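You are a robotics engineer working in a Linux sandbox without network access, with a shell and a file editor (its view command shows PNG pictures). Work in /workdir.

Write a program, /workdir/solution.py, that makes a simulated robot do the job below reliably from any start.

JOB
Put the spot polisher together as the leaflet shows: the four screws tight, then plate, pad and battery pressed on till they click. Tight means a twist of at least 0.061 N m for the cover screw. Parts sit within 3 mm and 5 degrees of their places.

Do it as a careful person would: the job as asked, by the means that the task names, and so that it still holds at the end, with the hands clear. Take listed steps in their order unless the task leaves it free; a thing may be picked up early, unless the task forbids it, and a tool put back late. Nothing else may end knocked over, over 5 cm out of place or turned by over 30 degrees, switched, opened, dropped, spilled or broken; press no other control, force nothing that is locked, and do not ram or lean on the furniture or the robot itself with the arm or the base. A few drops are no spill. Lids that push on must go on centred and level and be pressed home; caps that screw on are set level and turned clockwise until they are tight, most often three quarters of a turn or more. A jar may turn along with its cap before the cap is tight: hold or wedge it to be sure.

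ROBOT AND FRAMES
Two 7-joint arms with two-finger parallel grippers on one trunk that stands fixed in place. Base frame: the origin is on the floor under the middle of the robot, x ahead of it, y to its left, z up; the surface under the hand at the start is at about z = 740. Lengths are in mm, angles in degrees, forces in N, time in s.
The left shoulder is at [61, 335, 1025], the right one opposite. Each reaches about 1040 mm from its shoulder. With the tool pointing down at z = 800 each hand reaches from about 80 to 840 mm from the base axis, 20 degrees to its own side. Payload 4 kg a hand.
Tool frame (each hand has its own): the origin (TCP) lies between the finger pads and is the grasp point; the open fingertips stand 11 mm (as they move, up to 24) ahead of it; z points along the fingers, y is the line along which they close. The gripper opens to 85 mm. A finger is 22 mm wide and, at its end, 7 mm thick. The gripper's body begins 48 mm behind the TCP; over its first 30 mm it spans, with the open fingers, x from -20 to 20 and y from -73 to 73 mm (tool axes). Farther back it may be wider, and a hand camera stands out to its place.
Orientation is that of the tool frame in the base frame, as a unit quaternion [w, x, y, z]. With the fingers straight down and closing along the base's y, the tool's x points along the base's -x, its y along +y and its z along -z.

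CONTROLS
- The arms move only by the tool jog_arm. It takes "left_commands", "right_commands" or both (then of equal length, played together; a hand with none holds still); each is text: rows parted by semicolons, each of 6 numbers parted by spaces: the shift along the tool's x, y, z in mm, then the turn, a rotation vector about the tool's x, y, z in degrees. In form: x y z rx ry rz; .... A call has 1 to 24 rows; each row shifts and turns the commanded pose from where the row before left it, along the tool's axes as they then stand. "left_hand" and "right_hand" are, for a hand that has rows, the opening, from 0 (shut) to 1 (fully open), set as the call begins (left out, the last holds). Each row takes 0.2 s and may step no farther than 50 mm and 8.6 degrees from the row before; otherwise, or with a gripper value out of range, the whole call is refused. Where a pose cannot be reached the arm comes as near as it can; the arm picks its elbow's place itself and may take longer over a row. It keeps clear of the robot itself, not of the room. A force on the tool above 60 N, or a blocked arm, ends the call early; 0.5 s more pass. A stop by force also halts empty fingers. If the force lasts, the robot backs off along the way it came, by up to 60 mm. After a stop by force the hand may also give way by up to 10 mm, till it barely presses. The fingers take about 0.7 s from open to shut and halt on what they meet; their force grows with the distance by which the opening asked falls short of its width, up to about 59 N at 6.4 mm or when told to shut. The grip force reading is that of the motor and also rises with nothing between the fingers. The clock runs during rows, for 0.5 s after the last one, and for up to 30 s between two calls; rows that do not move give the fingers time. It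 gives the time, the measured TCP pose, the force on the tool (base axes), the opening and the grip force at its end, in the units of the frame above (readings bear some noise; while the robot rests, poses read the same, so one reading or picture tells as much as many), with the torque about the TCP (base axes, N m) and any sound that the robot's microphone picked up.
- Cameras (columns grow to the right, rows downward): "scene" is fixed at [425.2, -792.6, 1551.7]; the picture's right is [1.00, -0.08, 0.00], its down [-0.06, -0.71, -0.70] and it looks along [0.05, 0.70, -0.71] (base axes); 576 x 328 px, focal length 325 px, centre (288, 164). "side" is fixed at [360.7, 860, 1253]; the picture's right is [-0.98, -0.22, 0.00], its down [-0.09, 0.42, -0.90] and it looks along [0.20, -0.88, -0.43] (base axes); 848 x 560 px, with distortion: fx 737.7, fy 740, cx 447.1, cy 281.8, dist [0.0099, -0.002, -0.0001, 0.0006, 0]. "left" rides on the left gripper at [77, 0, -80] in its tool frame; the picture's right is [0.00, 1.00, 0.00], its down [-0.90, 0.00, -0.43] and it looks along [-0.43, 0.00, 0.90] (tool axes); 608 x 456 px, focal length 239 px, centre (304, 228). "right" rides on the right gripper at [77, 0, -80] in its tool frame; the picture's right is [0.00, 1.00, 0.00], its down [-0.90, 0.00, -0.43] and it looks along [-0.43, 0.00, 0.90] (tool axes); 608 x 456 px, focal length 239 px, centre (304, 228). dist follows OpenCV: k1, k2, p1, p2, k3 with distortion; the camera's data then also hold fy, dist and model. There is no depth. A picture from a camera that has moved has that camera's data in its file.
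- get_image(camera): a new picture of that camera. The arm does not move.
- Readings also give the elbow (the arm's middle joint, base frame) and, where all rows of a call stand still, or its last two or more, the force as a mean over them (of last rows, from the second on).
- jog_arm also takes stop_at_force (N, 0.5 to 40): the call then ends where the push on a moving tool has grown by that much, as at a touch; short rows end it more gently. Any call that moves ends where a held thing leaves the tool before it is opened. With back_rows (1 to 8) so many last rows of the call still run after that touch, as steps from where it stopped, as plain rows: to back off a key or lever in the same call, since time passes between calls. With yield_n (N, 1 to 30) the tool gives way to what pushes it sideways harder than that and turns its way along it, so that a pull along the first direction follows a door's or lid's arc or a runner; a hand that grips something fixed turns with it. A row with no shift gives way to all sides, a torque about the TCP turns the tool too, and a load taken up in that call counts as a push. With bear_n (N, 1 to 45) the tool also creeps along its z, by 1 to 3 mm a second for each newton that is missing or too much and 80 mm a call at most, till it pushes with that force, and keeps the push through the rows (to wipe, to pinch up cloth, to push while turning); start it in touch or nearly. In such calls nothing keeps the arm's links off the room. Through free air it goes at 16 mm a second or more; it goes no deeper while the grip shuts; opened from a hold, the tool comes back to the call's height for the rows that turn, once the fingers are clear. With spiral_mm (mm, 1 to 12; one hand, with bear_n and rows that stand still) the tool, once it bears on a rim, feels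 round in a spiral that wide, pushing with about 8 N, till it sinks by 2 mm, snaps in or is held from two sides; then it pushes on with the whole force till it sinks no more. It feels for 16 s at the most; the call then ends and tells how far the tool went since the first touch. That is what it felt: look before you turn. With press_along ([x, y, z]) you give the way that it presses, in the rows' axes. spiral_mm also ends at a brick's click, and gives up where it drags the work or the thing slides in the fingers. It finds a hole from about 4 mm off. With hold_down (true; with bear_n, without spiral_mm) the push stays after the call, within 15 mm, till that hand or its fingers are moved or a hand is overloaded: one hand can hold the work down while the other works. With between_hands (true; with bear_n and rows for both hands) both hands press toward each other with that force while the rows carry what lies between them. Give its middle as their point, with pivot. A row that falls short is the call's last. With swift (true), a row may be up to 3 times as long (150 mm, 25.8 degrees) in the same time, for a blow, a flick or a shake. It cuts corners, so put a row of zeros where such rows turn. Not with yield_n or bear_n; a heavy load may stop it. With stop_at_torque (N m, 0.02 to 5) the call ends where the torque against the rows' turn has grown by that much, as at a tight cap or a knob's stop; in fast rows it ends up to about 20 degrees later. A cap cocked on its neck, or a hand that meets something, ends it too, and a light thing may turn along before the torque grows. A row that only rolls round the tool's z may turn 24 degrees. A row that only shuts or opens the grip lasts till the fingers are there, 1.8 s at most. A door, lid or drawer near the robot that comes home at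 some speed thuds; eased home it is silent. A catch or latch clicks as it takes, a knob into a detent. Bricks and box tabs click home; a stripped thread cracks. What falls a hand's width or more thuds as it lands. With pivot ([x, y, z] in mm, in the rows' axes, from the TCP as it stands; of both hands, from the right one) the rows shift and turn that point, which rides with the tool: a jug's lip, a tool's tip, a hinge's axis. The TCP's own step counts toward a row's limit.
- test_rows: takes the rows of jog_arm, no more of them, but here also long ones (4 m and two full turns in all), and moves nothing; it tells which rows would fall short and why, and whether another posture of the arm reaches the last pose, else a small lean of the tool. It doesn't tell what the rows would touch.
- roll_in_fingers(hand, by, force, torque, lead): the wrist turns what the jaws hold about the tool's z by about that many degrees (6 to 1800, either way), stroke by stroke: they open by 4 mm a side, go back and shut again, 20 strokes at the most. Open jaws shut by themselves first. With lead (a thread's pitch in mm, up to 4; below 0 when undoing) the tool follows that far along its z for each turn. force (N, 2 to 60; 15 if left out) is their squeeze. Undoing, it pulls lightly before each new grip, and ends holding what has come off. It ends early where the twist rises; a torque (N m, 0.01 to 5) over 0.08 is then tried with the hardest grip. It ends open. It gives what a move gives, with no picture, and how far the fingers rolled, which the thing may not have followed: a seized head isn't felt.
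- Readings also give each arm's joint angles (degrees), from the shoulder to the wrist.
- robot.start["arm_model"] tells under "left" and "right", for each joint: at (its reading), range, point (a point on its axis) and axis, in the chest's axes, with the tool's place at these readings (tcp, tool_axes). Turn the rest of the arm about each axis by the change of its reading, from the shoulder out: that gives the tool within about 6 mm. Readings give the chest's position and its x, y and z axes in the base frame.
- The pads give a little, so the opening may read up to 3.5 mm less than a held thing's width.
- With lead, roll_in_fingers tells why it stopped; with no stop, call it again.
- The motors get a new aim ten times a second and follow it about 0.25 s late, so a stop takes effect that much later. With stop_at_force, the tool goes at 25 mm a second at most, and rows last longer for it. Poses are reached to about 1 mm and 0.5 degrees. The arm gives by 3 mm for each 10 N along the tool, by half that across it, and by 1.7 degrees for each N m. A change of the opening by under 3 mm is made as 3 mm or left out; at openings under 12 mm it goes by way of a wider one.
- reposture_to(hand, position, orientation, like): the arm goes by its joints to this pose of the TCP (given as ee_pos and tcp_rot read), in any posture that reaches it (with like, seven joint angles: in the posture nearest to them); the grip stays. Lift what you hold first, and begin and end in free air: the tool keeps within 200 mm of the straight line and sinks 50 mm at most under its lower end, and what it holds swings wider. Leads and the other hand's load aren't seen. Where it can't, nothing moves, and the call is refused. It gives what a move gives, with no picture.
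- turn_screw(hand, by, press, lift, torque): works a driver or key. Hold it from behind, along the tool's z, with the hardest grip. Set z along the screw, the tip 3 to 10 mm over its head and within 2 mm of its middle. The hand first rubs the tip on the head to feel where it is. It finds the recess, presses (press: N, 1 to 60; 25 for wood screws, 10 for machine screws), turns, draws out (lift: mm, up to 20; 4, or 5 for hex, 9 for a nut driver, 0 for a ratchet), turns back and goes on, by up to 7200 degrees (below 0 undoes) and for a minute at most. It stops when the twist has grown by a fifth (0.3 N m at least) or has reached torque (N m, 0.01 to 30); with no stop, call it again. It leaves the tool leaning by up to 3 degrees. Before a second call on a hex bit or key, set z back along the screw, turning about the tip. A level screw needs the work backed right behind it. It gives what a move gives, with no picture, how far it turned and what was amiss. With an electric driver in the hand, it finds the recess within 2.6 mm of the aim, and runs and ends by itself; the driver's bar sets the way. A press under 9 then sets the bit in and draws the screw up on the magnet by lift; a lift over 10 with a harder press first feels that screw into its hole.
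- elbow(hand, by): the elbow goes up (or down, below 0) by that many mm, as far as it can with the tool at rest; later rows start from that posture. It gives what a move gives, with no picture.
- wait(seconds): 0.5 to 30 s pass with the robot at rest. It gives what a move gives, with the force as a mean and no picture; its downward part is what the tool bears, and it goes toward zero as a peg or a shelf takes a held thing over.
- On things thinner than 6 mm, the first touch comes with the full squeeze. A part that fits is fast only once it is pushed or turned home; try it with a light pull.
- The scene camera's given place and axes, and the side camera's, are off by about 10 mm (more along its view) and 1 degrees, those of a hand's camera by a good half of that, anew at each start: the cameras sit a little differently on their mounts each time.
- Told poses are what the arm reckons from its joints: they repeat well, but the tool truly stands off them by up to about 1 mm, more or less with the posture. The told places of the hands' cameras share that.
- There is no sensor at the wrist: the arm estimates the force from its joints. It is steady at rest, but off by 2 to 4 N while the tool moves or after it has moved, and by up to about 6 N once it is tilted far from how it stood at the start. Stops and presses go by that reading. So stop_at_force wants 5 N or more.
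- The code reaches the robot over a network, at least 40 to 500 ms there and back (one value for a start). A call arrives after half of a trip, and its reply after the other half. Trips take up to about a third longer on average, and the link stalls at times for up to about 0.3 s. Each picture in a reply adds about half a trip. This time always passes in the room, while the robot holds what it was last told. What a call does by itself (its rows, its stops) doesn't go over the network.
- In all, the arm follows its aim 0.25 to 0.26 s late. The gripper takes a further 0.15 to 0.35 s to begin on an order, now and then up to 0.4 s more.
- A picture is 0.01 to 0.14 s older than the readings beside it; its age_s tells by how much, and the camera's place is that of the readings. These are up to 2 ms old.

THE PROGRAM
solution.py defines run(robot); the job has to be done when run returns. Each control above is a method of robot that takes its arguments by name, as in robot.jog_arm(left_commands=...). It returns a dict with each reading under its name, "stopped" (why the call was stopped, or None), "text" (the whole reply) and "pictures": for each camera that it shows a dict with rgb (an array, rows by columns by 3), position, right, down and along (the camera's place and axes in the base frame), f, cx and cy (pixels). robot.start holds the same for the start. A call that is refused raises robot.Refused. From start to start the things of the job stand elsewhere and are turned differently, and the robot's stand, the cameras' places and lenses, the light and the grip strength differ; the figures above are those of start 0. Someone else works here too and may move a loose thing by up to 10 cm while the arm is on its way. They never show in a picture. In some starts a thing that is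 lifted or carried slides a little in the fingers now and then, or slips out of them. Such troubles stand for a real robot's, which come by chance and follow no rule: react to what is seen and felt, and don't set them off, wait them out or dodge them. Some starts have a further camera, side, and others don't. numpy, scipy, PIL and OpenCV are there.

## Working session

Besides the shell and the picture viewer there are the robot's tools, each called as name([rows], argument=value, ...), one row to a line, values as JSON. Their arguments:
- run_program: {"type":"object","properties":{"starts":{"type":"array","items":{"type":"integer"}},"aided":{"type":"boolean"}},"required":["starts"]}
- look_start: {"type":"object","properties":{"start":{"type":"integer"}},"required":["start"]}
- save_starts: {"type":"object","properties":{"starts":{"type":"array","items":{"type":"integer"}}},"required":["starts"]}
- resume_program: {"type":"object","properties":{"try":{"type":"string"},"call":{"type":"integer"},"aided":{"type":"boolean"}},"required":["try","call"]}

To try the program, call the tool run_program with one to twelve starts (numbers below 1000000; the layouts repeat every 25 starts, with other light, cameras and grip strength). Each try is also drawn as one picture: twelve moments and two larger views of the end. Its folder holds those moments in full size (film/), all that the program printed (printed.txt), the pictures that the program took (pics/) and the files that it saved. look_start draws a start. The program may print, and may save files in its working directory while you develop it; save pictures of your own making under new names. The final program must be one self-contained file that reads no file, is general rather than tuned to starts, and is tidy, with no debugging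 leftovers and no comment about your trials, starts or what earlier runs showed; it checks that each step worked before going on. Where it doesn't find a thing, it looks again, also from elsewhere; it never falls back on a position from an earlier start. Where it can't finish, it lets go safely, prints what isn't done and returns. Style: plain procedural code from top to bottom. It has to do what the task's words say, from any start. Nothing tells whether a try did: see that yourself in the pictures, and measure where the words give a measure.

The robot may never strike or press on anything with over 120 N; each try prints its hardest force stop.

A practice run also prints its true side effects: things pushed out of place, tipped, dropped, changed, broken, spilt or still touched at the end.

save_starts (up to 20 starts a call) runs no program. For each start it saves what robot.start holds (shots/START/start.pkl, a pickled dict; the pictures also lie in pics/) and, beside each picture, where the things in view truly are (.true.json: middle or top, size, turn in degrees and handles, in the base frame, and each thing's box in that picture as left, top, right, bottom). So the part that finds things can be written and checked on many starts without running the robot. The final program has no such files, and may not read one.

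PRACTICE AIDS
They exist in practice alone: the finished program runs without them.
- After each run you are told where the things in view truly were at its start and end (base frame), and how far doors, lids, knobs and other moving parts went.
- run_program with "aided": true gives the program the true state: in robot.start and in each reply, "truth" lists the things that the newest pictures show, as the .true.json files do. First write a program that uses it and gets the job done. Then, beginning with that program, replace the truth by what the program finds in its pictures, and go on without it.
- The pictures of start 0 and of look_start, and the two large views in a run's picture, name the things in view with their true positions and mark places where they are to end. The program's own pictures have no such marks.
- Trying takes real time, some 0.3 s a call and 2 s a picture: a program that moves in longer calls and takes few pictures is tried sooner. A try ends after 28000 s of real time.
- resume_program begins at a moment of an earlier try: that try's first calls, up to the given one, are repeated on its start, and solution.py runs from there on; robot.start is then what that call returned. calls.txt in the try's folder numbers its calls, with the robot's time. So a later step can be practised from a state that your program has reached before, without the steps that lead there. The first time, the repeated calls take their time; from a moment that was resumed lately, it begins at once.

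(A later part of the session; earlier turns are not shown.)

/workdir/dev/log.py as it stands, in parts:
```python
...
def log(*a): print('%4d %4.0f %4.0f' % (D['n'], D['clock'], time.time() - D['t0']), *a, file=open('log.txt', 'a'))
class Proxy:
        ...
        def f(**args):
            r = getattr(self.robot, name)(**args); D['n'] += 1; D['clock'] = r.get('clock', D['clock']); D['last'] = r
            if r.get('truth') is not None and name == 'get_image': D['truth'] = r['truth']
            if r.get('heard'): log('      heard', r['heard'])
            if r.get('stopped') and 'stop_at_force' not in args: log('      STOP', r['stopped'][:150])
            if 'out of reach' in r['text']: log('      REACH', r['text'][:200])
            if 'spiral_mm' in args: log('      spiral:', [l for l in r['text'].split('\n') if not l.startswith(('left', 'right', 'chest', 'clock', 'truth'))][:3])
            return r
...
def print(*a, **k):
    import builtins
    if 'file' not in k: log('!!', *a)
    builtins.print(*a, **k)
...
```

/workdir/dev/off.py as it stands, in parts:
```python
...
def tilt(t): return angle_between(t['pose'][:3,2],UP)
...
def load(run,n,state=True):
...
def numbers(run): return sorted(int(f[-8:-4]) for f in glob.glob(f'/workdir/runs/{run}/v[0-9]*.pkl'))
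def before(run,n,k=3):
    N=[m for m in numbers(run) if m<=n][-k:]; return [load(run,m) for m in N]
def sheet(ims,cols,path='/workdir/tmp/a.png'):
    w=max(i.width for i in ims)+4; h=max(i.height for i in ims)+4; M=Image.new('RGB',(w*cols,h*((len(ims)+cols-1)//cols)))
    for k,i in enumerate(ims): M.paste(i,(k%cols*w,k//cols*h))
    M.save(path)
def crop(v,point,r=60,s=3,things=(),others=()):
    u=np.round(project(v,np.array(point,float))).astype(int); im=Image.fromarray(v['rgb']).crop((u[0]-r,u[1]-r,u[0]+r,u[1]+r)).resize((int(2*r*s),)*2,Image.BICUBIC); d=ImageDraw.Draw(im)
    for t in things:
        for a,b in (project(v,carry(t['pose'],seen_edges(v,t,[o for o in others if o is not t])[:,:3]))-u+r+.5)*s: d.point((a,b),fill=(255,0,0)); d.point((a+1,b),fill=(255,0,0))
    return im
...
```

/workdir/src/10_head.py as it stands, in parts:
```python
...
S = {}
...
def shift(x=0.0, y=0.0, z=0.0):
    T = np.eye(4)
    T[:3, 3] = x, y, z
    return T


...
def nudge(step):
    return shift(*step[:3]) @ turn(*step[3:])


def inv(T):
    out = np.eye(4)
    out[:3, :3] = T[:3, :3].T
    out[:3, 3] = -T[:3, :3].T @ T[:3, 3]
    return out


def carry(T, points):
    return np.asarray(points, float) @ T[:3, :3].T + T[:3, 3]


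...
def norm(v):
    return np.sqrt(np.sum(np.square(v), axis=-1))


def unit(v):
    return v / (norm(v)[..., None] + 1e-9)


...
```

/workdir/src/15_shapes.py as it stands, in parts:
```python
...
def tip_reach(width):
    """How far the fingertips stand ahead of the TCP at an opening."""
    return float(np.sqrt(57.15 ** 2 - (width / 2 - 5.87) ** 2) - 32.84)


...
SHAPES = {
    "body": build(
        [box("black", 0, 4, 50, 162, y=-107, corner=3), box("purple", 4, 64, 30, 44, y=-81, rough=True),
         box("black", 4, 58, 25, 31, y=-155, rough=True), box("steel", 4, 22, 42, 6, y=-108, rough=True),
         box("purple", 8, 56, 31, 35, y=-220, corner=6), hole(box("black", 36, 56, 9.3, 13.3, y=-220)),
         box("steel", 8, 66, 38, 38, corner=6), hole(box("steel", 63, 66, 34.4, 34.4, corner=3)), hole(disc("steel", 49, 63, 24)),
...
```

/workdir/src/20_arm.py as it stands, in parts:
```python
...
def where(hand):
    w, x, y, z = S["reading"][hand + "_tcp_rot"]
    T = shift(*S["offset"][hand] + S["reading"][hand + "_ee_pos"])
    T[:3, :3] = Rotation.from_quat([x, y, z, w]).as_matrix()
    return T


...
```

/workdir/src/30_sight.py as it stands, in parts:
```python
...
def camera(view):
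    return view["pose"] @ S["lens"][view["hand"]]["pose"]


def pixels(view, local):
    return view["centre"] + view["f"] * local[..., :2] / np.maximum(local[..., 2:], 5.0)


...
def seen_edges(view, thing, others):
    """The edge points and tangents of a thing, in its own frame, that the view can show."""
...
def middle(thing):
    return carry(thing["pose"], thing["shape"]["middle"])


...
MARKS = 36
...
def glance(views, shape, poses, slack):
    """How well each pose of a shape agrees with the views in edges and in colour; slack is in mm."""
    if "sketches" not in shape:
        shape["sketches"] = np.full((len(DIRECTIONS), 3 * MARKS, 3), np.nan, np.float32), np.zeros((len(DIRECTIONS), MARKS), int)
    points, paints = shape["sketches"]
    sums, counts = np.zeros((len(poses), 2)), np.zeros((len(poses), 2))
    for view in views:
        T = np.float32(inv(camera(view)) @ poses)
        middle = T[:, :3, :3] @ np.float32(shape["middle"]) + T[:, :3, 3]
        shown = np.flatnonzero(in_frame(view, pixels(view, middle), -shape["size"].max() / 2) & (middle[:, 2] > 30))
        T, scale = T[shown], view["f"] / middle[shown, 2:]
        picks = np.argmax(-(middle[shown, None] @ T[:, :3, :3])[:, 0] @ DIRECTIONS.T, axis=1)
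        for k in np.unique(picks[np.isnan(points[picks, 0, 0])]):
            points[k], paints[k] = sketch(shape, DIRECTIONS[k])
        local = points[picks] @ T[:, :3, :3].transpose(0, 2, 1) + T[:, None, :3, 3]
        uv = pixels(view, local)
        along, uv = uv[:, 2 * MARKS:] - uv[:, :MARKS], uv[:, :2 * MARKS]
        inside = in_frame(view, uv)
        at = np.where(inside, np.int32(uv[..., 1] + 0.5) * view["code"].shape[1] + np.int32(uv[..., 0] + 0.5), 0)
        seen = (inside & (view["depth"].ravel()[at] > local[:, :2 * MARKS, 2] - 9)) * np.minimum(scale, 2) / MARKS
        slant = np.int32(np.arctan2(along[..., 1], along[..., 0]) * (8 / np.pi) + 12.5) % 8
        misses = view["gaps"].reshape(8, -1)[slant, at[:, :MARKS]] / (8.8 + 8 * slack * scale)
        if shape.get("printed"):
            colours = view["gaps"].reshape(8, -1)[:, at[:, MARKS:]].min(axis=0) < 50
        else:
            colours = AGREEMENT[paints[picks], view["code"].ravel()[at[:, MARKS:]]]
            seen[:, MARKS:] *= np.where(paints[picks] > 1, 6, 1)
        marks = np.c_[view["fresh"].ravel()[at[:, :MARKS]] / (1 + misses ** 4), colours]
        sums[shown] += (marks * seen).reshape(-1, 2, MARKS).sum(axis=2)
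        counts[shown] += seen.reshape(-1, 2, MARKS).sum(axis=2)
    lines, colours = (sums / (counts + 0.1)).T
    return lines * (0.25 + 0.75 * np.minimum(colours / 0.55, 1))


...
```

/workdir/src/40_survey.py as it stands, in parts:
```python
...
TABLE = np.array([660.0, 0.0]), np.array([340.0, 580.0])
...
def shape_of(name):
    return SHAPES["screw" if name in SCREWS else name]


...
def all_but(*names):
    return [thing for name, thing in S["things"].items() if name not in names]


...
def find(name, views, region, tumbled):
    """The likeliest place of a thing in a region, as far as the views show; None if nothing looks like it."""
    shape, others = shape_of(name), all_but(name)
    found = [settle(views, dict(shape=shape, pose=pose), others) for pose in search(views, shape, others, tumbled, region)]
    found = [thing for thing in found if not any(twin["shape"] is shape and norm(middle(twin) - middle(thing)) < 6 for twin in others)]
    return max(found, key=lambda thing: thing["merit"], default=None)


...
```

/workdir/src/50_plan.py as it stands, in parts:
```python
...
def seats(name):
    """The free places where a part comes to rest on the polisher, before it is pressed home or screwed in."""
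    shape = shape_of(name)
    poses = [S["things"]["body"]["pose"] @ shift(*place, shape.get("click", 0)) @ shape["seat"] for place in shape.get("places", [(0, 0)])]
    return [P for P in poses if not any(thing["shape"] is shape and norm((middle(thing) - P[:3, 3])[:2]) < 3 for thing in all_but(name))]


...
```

```bash
cd /workdir && cat > tmp/t1.py <<'E'
exec(open('/workdir/dev/off.py').read())
ims=[]
for run,n,name in (('016_start0',57,'red bearing'),('016_start0',85,'spindle'),('016_start20',132,'spindle')):
    V=before(run,n)
    P=seats(name)[0]; x=dict(shape=shape_of(name),pose=P)
    for v in V:
        ims.append(crop(v,carry(P,x['shape']['middle']*[1,1,.6]),70,3,[x],all_but(name)))
print(numbers('016_start20'))
sheet(ims,3)
E
python3 tmp/t1.py; grep -n "" runs/016_start20/log.txt | cut -c1-220 | head -60
```

```text
[5, 7, 9, 11, 13, 15, 18, 20, 22, 24, 26, 28, 31, 35, 38, 41, 46, 54, 57, 60, 63, 68, 74, 77, 80, 83, 86, 89, 92, 98, 106, 109, 112, 115, 120, 127, 129, 132, 134, 137, 140, 143, 146, 149, 152, 157, 163, 165, 167, 169, 171, 173, 176, 178, 180, 182, 184, 186, 188, 191, 194, 197, 200, 203, 206, 209, 212, 215, 218, 221, 223, 226, 229, 232, 235, 238, 241, 244, 247, 249, 252, 255, 257, 260, 263, 266, 268, 271, 273, 275, 277, 279, 282, 285, 288, 291, 294, 297, 300, 302, 305, 307, 310, 313, 315, 317, 319, 322, 326, 329, 331, 333, 335, 337, 339, 341, 344, 347, 350, 353, 355, 358, 360, 362, 364, 366, 368, 371, 373, 375, 377, 379, 381, 383, 385, 388, 391, 394, 397, 400, 402, 405]
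1:   0    0    0 == look_over table
2:  28   48  156 stock table 740.1 H [580.5 189.9 740.1] missing [] 0.90 0.83 0.82 0.87 0.84 0.81 0.81 0.82 0.84 0.88 0.72 0.71 0.72 0.65 52s
3:  28   48  156 == mount red bearing
4:  38   96  216   seen red bearing 3 views merit 0.91 [615.5 278.2 745.8] tilt 0.0 hd 30 yaw -118.5 | err [ 0.5  0.2 -0.2] true tilt 0 yaw -152.0 2s
5:  38   96  222   plan left w19 pitch0 lean0 x0.0 d0.4 o39/25 c5.0 [580.5 189.9 785.6] 6s
6:  44  115  252   took merit 0.61 w 18.5 g 58.8 short [-0.  0.  0.] offset [0.4 0.2 0.5]
7:  46  120  266   hold [0.19, 0.29] slid [-0.   0.1  0. ] [-0.  -1.1 -0. ] w 18.5 g 58.5 offset [ 0.4 -0.2 -0.5] [580.3 189.6 811.3] tilt 1.1 hd 150 yaw -0.1 | err [ 0.3 -0.4 -0.7] true tilt 0 yaw -33.0
8:  46  120  266 !! the red bearing does not sit in the fingers as it should; trying again
9:  49  130  288   lower from 12 high -0.9 [-0.5  0.1] F [0.7, 0.0, -0.6] 
10:  60  150  316   seen red bearing 3 views merit 0.92 [ 438.8 -200.4  745.7] tilt 0.0 hd 175 yaw 106.6 | err [-0.2 -1.4 -0.3] true tilt 0 yaw 89.0 1s
11:  60  150  325   plan left w19 pitch0 lean0 x0.0 d0.4 o39/25 c5.0 [580.5 189.9 785.6] 9s
12:  66  176  360   took merit 0.74 w 18.5 g 58.8 short [-0. -0.  0.] offset [-0.8 -0.6 -1. ]
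13:  68  180  371   hold [0.24, 0.32] slid [ 0.1 -0.  -0.2] [ 0.   0.1 -0. ] w 18.5 g 58.8 offset [0.  0.3 0.2] [582.7 190.5 814.3] tilt 0.1 hd 151 yaw 89.9 | err [0.7 0.5 1.3] true tilt 0 yaw 72.0
14:  69  182  375   lower from 21 high -0.2 [-0.2  0.1] F [-1.5, 0.1, -0.1] 
15:  80  196  402   seen red bearing 3 views merit 0.51 [580.7 190.6 787.6] tilt 3.4 hd 153 yaw -137.6 | err [ 0.7  0.6 -0.4] true tilt 0 yaw 78.0 3s
16:  80  196  402   SEATED red bearing
17:  80  196  402 == mount spindle
18:  89  212  431   seen spindle 3 views merit 0.75 [444.9   1.4 779.7] tilt 0.0 hd 112 yaw 177.7 | err [-0.1 -0.6 -0.3] true tilt 0 yaw -113.0 2s
19:  89  212  432   plan left w10 pitch0 lean0 x0.0 d8.5 o30/22 c1.2 [580.5 189.9 785.1] 1s
20:  95  225  453   took merit 0.78 w 9.9 g 58.3 short [0. 0. 0.] offset [-0.3  0.8  0.1]
21:  98  233  472   hold [0.19, 0.3] slid [-0.2 -0.1  0. ] [0.  0.2 0. ] w 9.9 g 58.2 offset [ 0.3 -0.3 -0.3] [581.2 188.9 842.3] tilt 0.6 hd -40 yaw 29.9 | err [-0.8 -0.1 -0.7] true tilt 1 yaw 99.0
22:  98  233  472 !! the spindle does not sit in the fingers as it should; trying again
23: 101  242  486   lower from 12 high -0.8 [ 0.3 -0.1] F [-0.4, -0.5, -0.9] 
24: 112  257  511   seen spindle 3 views merit 0.76 [439.7  80.6 779.7] tilt 0.0 hd -126 yaw 104.9 | err [-0.3  0.6 -0.3] true tilt 0 yaw -82.0 1s
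25: 112  257  511   plan left w10 pitch0 lean0 x0.0 d8.5 o30/22 c1.3 [580.5 189.9 785.1] 0s
26: 118  269  529   took merit 0.72 w 9.9 g 58.3 short [0. 0. 0.] offset [-0.3  0.2 -0.8]
27: 120  272  538   hold [0.31, 0.43] slid [2.  0.1 3.2] [-0.1 -5.8  0.1] w 9.9 g 58.8 offset [-0.2  0.3 -0. ] [579.7 190.6 839.3] tilt 5.8 hd -15 yaw 29.9 | err [-1.3  0.6 -2.7] true tilt 0 yaw -157.0
28: 121  274  542   lower from 18 high 6.2 [ 1.1 -0.8] F [-2.1, 1.2, 0.6] stopped in row 4 (left hand): the force on the too
29: 122  280  558       STOP stopped in row 3 (left hand): it sank and bears again, or is held from two sides; the commanded pose is now the measured one
30: 122  280  558       spiral: ['the left tool went since the first touch: [-5.3, 2.0, -8.2]', 'stopped in row 3 (left hand): it sank and bears again, or is held from two sides; the commanded pose is now the measured on
31: 132  294  582   seen spindle 3 views merit 0.46 [579.1 190.5 824.3] tilt 0.6 hd -65 yaw 29.8 | err [ 0.1  0.5 -0.7] true tilt 0 yaw -157.0 3s
32: 132  294  582   SEATED spindle
33: 132  294  582 == mount cover
34: 140  309  605   seen cover 3 views merit 0.86 [437.6 436.2 750.8] tilt 0.0 hd -13 yaw -21.4 | err [ 0.6  0.2 -0.2] true tilt 0 yaw 159.0 3s
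35: 149  324  626   seen cover 3 views merit 0.90 [437.4 436.2 750.8] tilt 0.0 hd -32 yaw -21.4 | err [ 0.4  0.2 -0.2] true tilt 0 yaw 159.0 2s
36: 149  324  627   plan left w31 pitch0 lean0 x0.0 d0.1 o51/43 c1.7 [580.5 189.9 803.1] 1s
37: 155  336  650   took merit 0.84 w 31.9 g 59.0 short [-0. -0.  0.] offset [0.2 0.4 0.4]
38: 157  339  661   hold [0.36, 0.38] slid [ 0.2 -0.   0.2] [-0.  -0.  -0.1] w 31.9 g 58.5 offset [0.1 0.1 0.3] [580.9 189.5 883. ] tilt 0.0 hd -3 yaw -0.0 | err [ 0.9  0.5 -0. ] true tilt 0 yaw 180.0
39: 158  343  674   lower from 70 high 0.3 [0.5 0. ] F [-1.4, 0.9, 5.3] 
40: 186  386  748 stock table 740.1 H [580.5 189.9 740.1] missing [] 0.44 5s
41: 194  402  773   seen cover 3 views merit 0.67 [ 356.  -568.7  775.5] tilt 93.6 hd -98 yaw 172.7 | err [-224.  -758.7  -38.5] true tilt 0 yaw 180.0 3s
42: 203  416  796   seen cover 3 views merit 0.88 [ 513.9 -558.5  785.3] tilt 91.1 hd 90 yaw 0.8 | err [ -66.1 -748.5  -28.7] true tilt 0 yaw 180.0 3s
43: 212  430  815   seen cover 3 views merit 0.77 [ 690.2 -558.3  774.2] tilt 75.3 hd 90 yaw -179.1 | err [ 110.2 -748.3  -39.8] true tilt 0 yaw 180.0 3s
44: 221  447  838 stock table 740.1 H [580.5 189.9 740.1] missing ['cover']  2s
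45: 229  458  854 stock table 740.1 H [580.5 189.9 740.1] missing [] 0.51 2s
46: 238  470  874   seen cover 3 views merit 0.51 [ 645.5 -233.5  782.6] tilt 77.3 hd -178 yaw 126.7 | err [  65.5 -423.5  -31.4] true tilt 0 yaw 180.0 3s
47: 247  484  897   seen cover 3 views merit 0.51 [ 787.7 -164.9  771.3] tilt 138.2 hd 106 yaw 89.2 | err [ 207.7 -354.9  -42.7] true tilt 0 yaw 180.0 3s
48: 255  500  919   seen cover 3 views merit 0.74 [ 878.2 -152.9  782.5] tilt 106.0 hd 29 yaw 112.0 | err [ 298.2 -342.9  -31.5] true tilt 0 yaw 180.0 3s
49: 263  513  938 stock table 740.1 H [580.5 189.9 740.1] missing [] 0.55 1s
50: 271  532  962   seen cover 3 views merit 0.55 [569.8 227.1 890.7] tilt 144.8 hd 131 yaw 158.6 | err [-10.2  37.1  76.7] true tilt 0 yaw 180.0 3s
51: 277  543  980   seen cover 3 views None 3s
52: 285  557  997 stock table 740.1 H [580.5 189.9 740.1] missing [] 0.54 2s
53: 294  570 1018   seen cover 3 views merit 0.44 [637.9 -75.1 781.9] tilt 67.4 hd 165 yaw -66.1 | err [  57.9 -265.1  -32.1] true tilt 0 yaw 180.0 3s
54: 302  588 1044   seen cover 3 views merit 0.44 [ 641.2 -248.   774.2] tilt 104.5 hd -160 yaw -165.2 | err [  61.2 -438.   -39.8] true tilt 0 yaw 180.0 3s
55: 310  601 1064   seen cover 3 views merit 0.49 [ 626.7 -279.2  889.2] tilt 108.6 hd 68 yaw 163.9 | err [  46.7 -469.2   75.2] true tilt 0 yaw 180.0 2s
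56: 317  617 1086 stock table 740.1 H [580.5 189.9 740.1] missing ['cover']  2s
57: 326  635 1111 stock table 740.1 H [580.5 189.9 740.1] missing [] 0.55 1s
58: 333  646 1129   seen cover 3 views merit 0.60 [619.2 184.6 888.9] tilt 112.0 hd -86 yaw 6.5 | err [39.2 -5.4 74.9] true tilt 0 yaw 180.0 3s
59: 339  657 1148   seen cover 3 views None 3s
60: 347  673 1170 stock table 740.1 H [580.5 189.9 740.1] missing [] 0.79 2s
```

View /workdir/tmp/a.png

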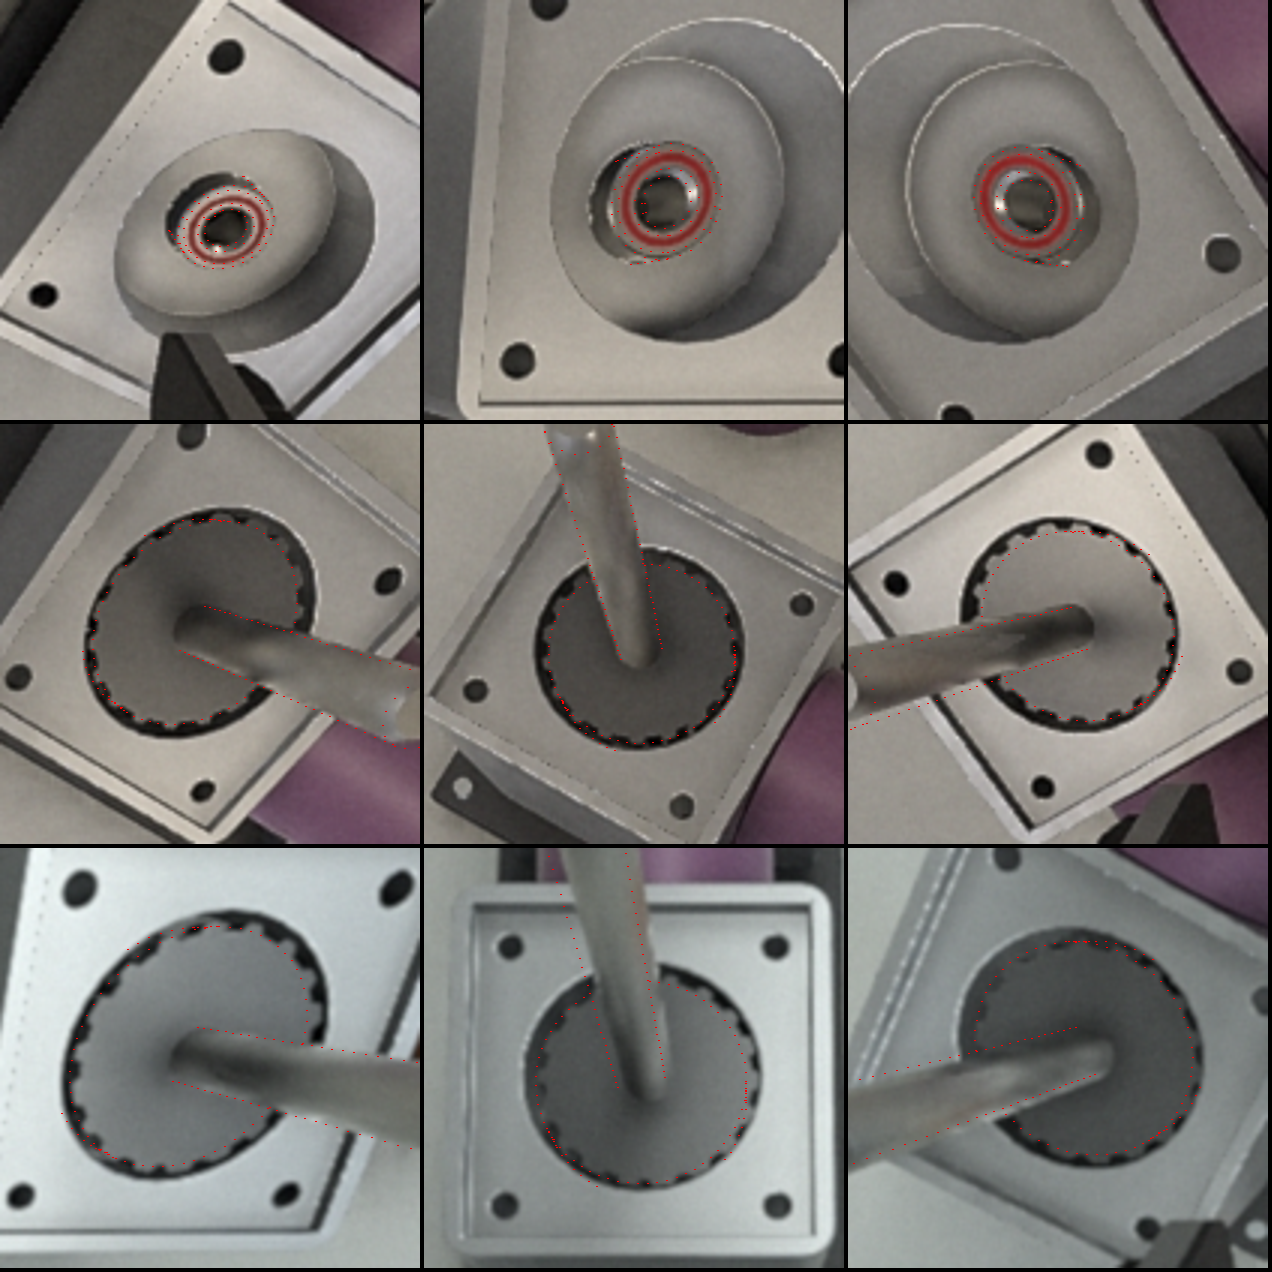

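```bash
cd /workdir && cat > tmp/t1.py <<'E'
exec(open('/workdir/dev/off.py').read())
ims=[]
for run,n in (('016_start0',45),('016_start0',74),('016_start6',46),('016_start6',114),('016_start20',46),('016_start20',120),('016_start20',157),('016_start15',74),('016_start20',98)):
    v=load(run,n); h=v['held']; x=dict(shape=shape_of(h['name']),pose=v['tool']@inv(h['hold']))
    ims.append(crop(v,carry(v['tool'],[0,0,30]),105,2,[x]))
sheet(ims,3)
E
python3 tmp/t1.py
```

```text
(no output)
```

View /workdir/tmp/a.png

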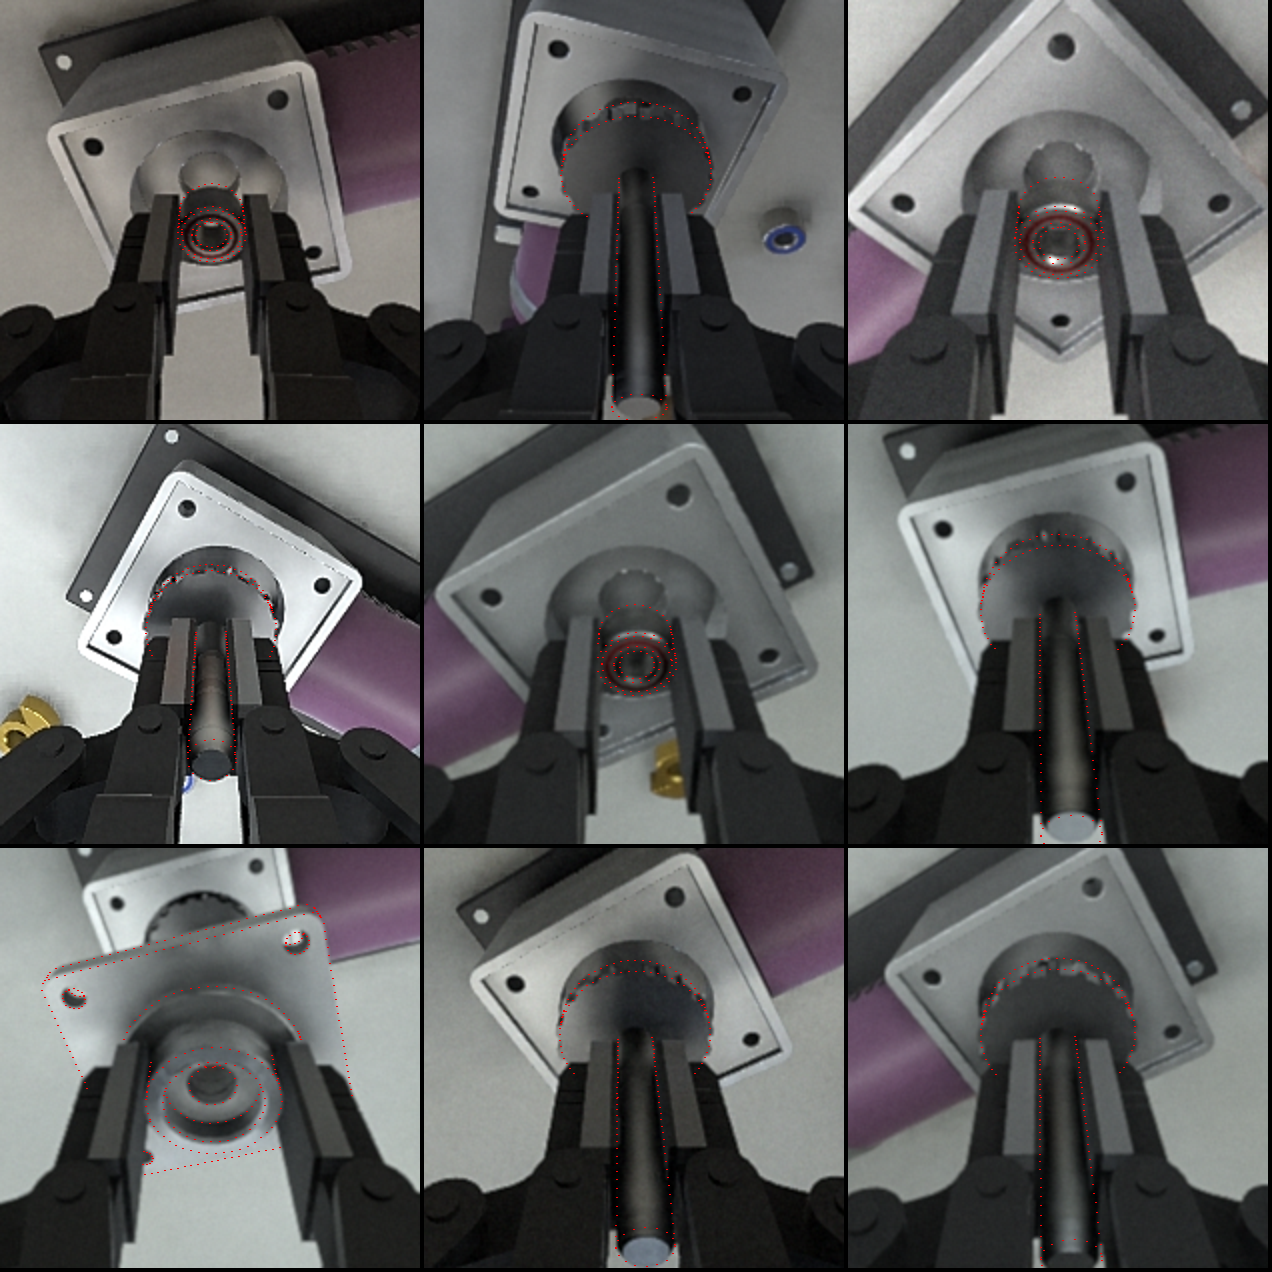

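```bash
cd /workdir && cat > tmp/t2.py <<'E'
exec(open('/workdir/dev/off.py').read())
def sharpness(view, thing, poses, others, mode):
    found = seen_edges(view, thing, others); found=found[::len(found)//150+1]
    T = np.float32(inv(camera(view)) @ poses)
    uv, ahead = (pixels(view, np.float32(p) @ T[:, :3, :3].transpose(0, 2, 1) + T[:, None, :3, 3]) for p in (found[:, :3], found[:, :3] + 0.5 * found[:, 3:]))
    across = unit(ahead - uv)[..., ::-1] * (-1, 1)
    image=np.sqrt(view['light']) if mode[0]==0 else 60*np.log(np.sqrt(view['light'])+20)
    p = [cv2.remap(image, np.float32(uv + k * across), None, cv2.INTER_LINEAR) for k in (-2.4,-0.8, 0.8,2.4)]
    c=[norm(a-b)/np.sqrt(3) for a,b in zip(p,p[1:])]
    if mode[1]==0: e=c[1]
    elif mode[1]==1: e=np.maximum(c[1]-0.5*(c[0]+c[2]),0)
    else: e=np.maximum(c[1]-np.maximum(c[0],c[2]),0)
    return (e/(e+mode[2]*view['limit'])).mean(axis=1)
H=[('016_start0',45),('016_start0',74),('016_start6',46),('016_start6',69),('016_start6',114),('016_start20',46),('016_start20',68),('016_start20',98),('016_start20',120),('016_start20',157),('016_start15',44),('016_start15',74)]
grid=np.array(list(itertools.product(np.arange(-4,4.1,.5),[0],np.arange(-6,6.1,.5),[0],np.arange(-14,15,2),[0])))
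N=np.array([nudge(g) for g in grid])
for run,n in H:
    v=load(run,n); h=v['held']; sh=shape_of(h['name']); x=dict(shape=sh,pose=v['tool']@inv(h['hold']))
    pinch = v["tool"] @ shift(z=tip_reach(v['width']) - 5)
    P=pinch@N@inv(pinch)@x['pose']
    tips=np.array([[0,0,0],[0,0,sh['size'][2]]])
    dist=norm((P-x['pose'])[:,:3,:3]@tips.T.astype(float).T[...,None].squeeze(-1).T+(P-x['pose'])[:,:3,3:]) if 0 else np.linalg.norm((P-x['pose'])[:,:3,:3]@tips.T+(P-x['pose'])[:,:3,3:],axis=1).max(1)
    s='%s %d %-11s lim %.1f'%(run[9:],n,h['name'],v['limit'])
    for mode in (0,0,1),(1,0,1),(1,1,0.5),(1,2,0.5):
        t=time.time(); sc=sharpness(v,x,P,[],mode)
        near=sc[dist<0.8].max(); k=np.argmax(np.where(dist>2.5,sc,0))
        s+=' | %.2f %.2f(%.0f) m%.2f'%(near,sc[k],dist[k],np.median(sc))
    print(s,'%.1fs'%(time.time()-t))
E
python3 tmp/t2.py
```

```text
0 45 red bearing lim 3.6 | 0.76 0.80(6) m0.68 | 0.73 0.76(6) m0.64 | 0.40 0.47(5) m0.33 | 0.30 0.37(5) m0.23 0.2s
0 74 spindle     lim 3.1 | 0.64 0.66(5) m0.56 | 0.61 0.62(9) m0.54 | 0.33 0.39(8) m0.24 | 0.21 0.28(12) m0.14 0.1s
6 46 red bearing lim 3.7 | 0.62 0.64(6) m0.56 | 0.58 0.62(6) m0.53 | 0.31 0.40(3) m0.26 | 0.24 0.31(3) m0.17 0.2s
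6 69 red bearing lim 3.5 | 0.66 0.68(5) m0.59 | 0.63 0.66(7) m0.56 | 0.35 0.42(4) m0.27 | 0.28 0.30(5) m0.18 0.2s
6 114 spindle     lim 2.9 | 0.71 0.73(7) m0.65 | 0.70 0.71(7) m0.62 | 0.47 0.53(3) m0.34 | 0.39 0.42(3) m0.25 0.1s
20 46 red bearing lim 3.1 | 0.70 0.71(3) m0.59 | 0.69 0.70(3) m0.58 | 0.38 0.43(5) m0.28 | 0.28 0.30(3) m0.18 0.2s
20 68 red bearing lim 3.2 | 0.80 0.80(4) m0.67 | 0.75 0.75(6) m0.62 | 0.47 0.51(6) m0.32 | 0.34 0.38(6) m0.21 0.1s
20 98 spindle     lim 3.1 | 0.63 0.65(3) m0.55 | 0.61 0.63(3) m0.53 | 0.23 0.40(11) m0.22 | 0.14 0.31(5) m0.13 0.1s
20 120 spindle     lim 3.1 | 0.65 0.70(9) m0.56 | 0.61 0.65(9) m0.52 | 0.30 0.44(10) m0.22 | 0.22 0.34(11) m0.14 0.1s
20 157 cover       lim 3.0 | 0.74 0.72(3) m0.56 | 0.61 0.58(3) m0.44 | 0.46 0.42(3) m0.21 | 0.35 0.30(3) m0.13 0.1s
15 44 red bearing lim 3.7 | 0.74 0.76(4) m0.63 | 0.70 0.72(5) m0.59 | 0.38 0.45(4) m0.28 | 0.31 0.37(5) m0.20 0.2s
15 74 spindle     lim 3.9 | 0.63 0.64(8) m0.56 | 0.60 0.60(5) m0.52 | 0.35 0.41(4) m0.26 | 0.25 0.34(5) m0.17 0.1s
```

```bash
cd /workdir && python3 - <<'E'
import re
def sub(f,a,b):
    s=open(f).read(); assert s.count(a)==1,(f,a,s.count(a)); open(f,'w').write(s.replace(a,b))
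f='src/30_sight.py'
sub(f,"sums, counts = np.zeros((len(poses), 2)), np.zeros((len(poses), 2))","sums, counts, cover = np.zeros((len(poses), 2)), np.zeros((len(poses), 2)), np.zeros(len(poses))")
sub(f,'''        seen = (inside & (view["depth"].ravel()[at] > local[:, :2 * MARKS, 2] - 9)) * np.minimum(scale, 2) / MARKS
''','''        seen = inside & (view["depth"].ravel()[at] > local[:, :2 * MARKS, 2] - 9)
        cover[shown] += seen[:, :MARKS].mean(axis=1) * inside.mean(axis=1) ** 2
        seen = seen * np.minimum(scale, 2) / MARKS
''')
sub(f,"return lines * (0.25 + 0.75 * np.minimum(colours / 0.55, 1))","return lines * (0.25 + 0.75 * np.minimum(colours / 0.55, 1)) * np.minimum(cover / min(0.4 * len(views), 1.2), 1)")
E
cat > tmp/t3.py <<'E'
exec(open('/workdir/dev/off.py').read())
run='016_start20'
for n in 186,194,203,238,255,294,310,347:
    V=before(run,n,12 if n==186 else 3)
    S['things']['cover']=dict(shape=SHAPES['cover'],pose=S['things']['body']['pose']@SHAPES['cover']['seat'])
    s='%d'%n
    for name in 'cover','spacer','spindle','screw 1','blue bearing':
        SHAPES['ghost']=shape_of(name); 
        r=[find('ghost',V,TABLE,t) for t in (False,True)]
        s+=' | '+name[:4]+' '+' '.join('%.2f'%x['merit'] if x else '-' for x in r)
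        b=max(filter(None,r),key=lambda x:x['merit'],default=None)
        if b and b['merit']>.4: s+=' %s'%np.round(middle(b))
    print(s,flush=True)
E
python3 tmp/t3.py
```

```text
186 | cove 0.09 0.35 | spac 0.23 0.06 | spin 0.28 0.37 | scre 0.15 0.50 [ 753. -123.  748.] | blue 0.09 0.36
194 | cove 0.28 0.61 [ 418. -569.  781.] | spac 0.26 0.45 [ 636. -572.  748.] | spin 0.38 0.48 [ 662. -566.  757.] | scre 0.29 0.47 [ 607. -556.  748.] | blue 0.19 0.04
203 | cove 0.26 0.43 [ 444. -567.  783.] | spac 0.20 0.10 | spin 0.38 0.46 [ 468. -565.  757.] | scre 0.25 0.48 [ 503. -562.  749.] | blue 0.17 0.24
238 | cove 0.32 0.41 [633.  38. 775.] | spac 0.39 0.47 [842.  52. 750.] | spin 0.24 0.39 | scre 0.40 0.48 [632.  59. 754.] | blue 0.16 0.08
255 | cove 0.16 0.36 | spac 0.36 0.41 [ 654. -249.  749.] | spin 0.30 0.32 | scre 0.19 0.50 [ 753. -121.  746.] | blue 0.11 0.09
294 | cove 0.15 0.29 | spac 0.27 0.39 | spin 0.16 0.24 | scre 0.24 0.36 | blue 0.16 0.45 [625. -51. 756.]
310 | cove 0.15 0.17 | spac 0.28 0.19 | spin 0.30 0.34 | scre 0.40 0.37 [620. -68. 756.] | blue 0.12 0.35
347 | cove 0.11 0.29 | spac 0.28 0.24 | spin 0.21 0.32 | scre 0.43 0.39 [556. -80. 747.] | blue 0.21 0.37
```

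```bash
cd /workdir && cat > tmp/t3.py <<'E'
exec(open('/workdir/dev/off.py').read())
run='016_start20'; ims=[]
for n,name in (194,'cover'),(194,'spindle'),(238,'spacer'),(255,'screw 1'),(347,'screw 1'):
    V=before(run,n,3)
    S['things']['cover']=dict(shape=SHAPES['cover'],pose=S['things']['body']['pose']@SHAPES['cover']['seat'])
    SHAPES['ghost']=shape_of(name)
    b=max(filter(None,[find('ghost',V,TABLE,t) for t in (False,True)]),key=lambda x:x['merit'])
    print(name,b['merit'],middle(b),tilt(b),[round(glance([v],b['shape'],b['pose'][None],.7)[0],2) for v in V])
    ims+=[crop(v,middle(b),60,2,[b],all_but()) for v in V]
sheet(ims,6)
E
python3 tmp/t3.py
```

```text
cover 0.6366277111271597 [ 366.51 -568.72  776.37] 92.68252148083285 [np.float64(0.34), np.float64(0.69), np.float64(0.0)]
spindle 0.42841877656069505 [ 659.27 -556.65  754.29] 105.85630049782445 [np.float64(0.0), np.float64(0.22), np.float64(0.56)]
spacer 0.450862152318508 [ 643.84 -254.22  750.08] 72.3684317153824 [np.float64(0.0), np.float64(0.34), np.float64(0.57)]
screw 1 0.4043895364390437 [632.73 -69.83 750.52] 111.0920802752911 [np.float64(0.19), np.float64(0.37), np.float64(0.0)]
screw 1 0.4661646939769647 [553.23 -79.72 748.25] 91.55375214479314 [np.float64(0.0), np.float64(0.0), np.float64(0.56)]
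```

View /workdir/tmp/a.png

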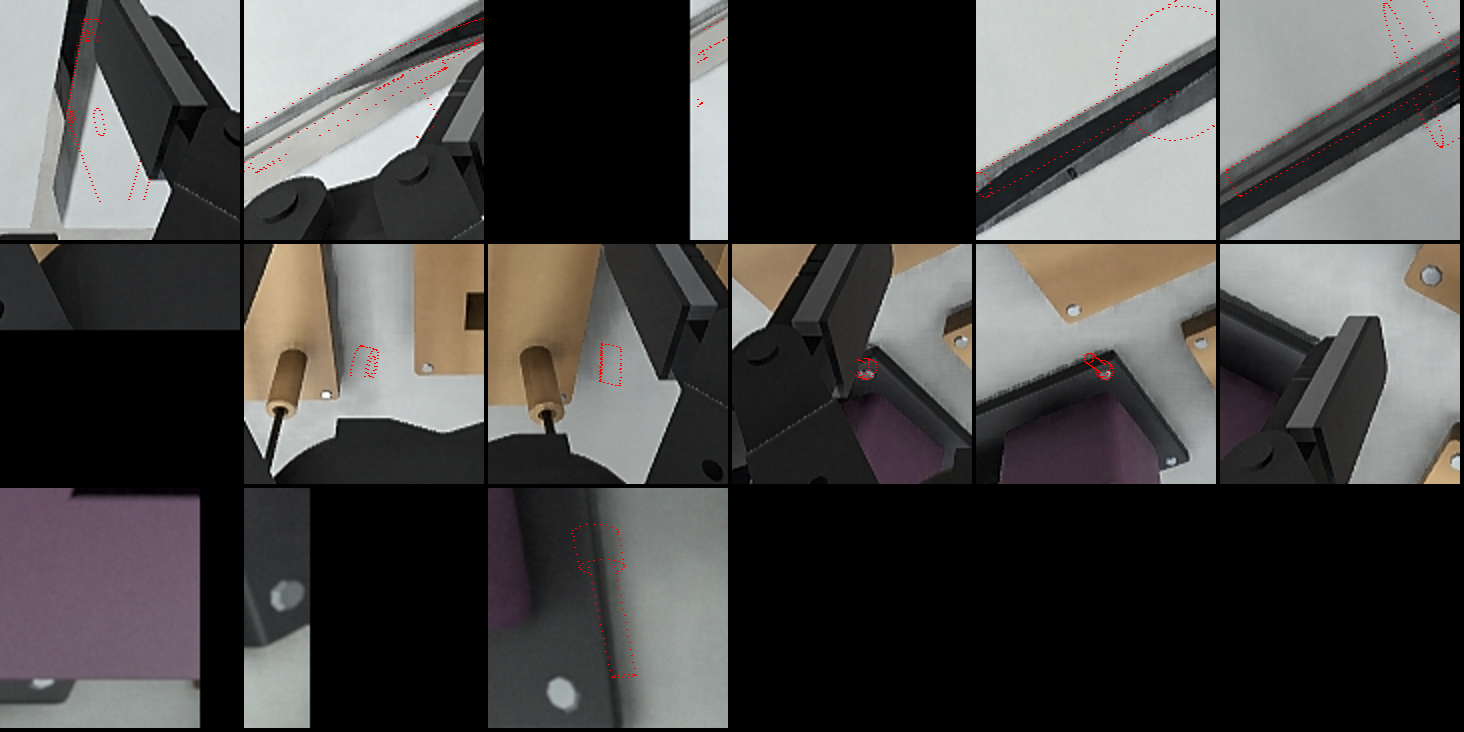

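```bash
cd /workdir && cat > tmp/t3.py <<'E'
exec(open('/workdir/dev/off.py').read())
ims=[]
for run,n in ('016_start20',238),('016_start6',81):
    v=load(run,n); print(v['limit']*8,v['lines'].mean())
    ims+=[Image.fromarray(v['rgb']),Image.fromarray(np.uint8(v['lines']*255)).convert('RGB')]
sheet(ims,2)
E
python3 tmp/t3.py
```

```text
21.39957094192505 0.03186677631578947
27.436641216278076 0.03856114381348107
```

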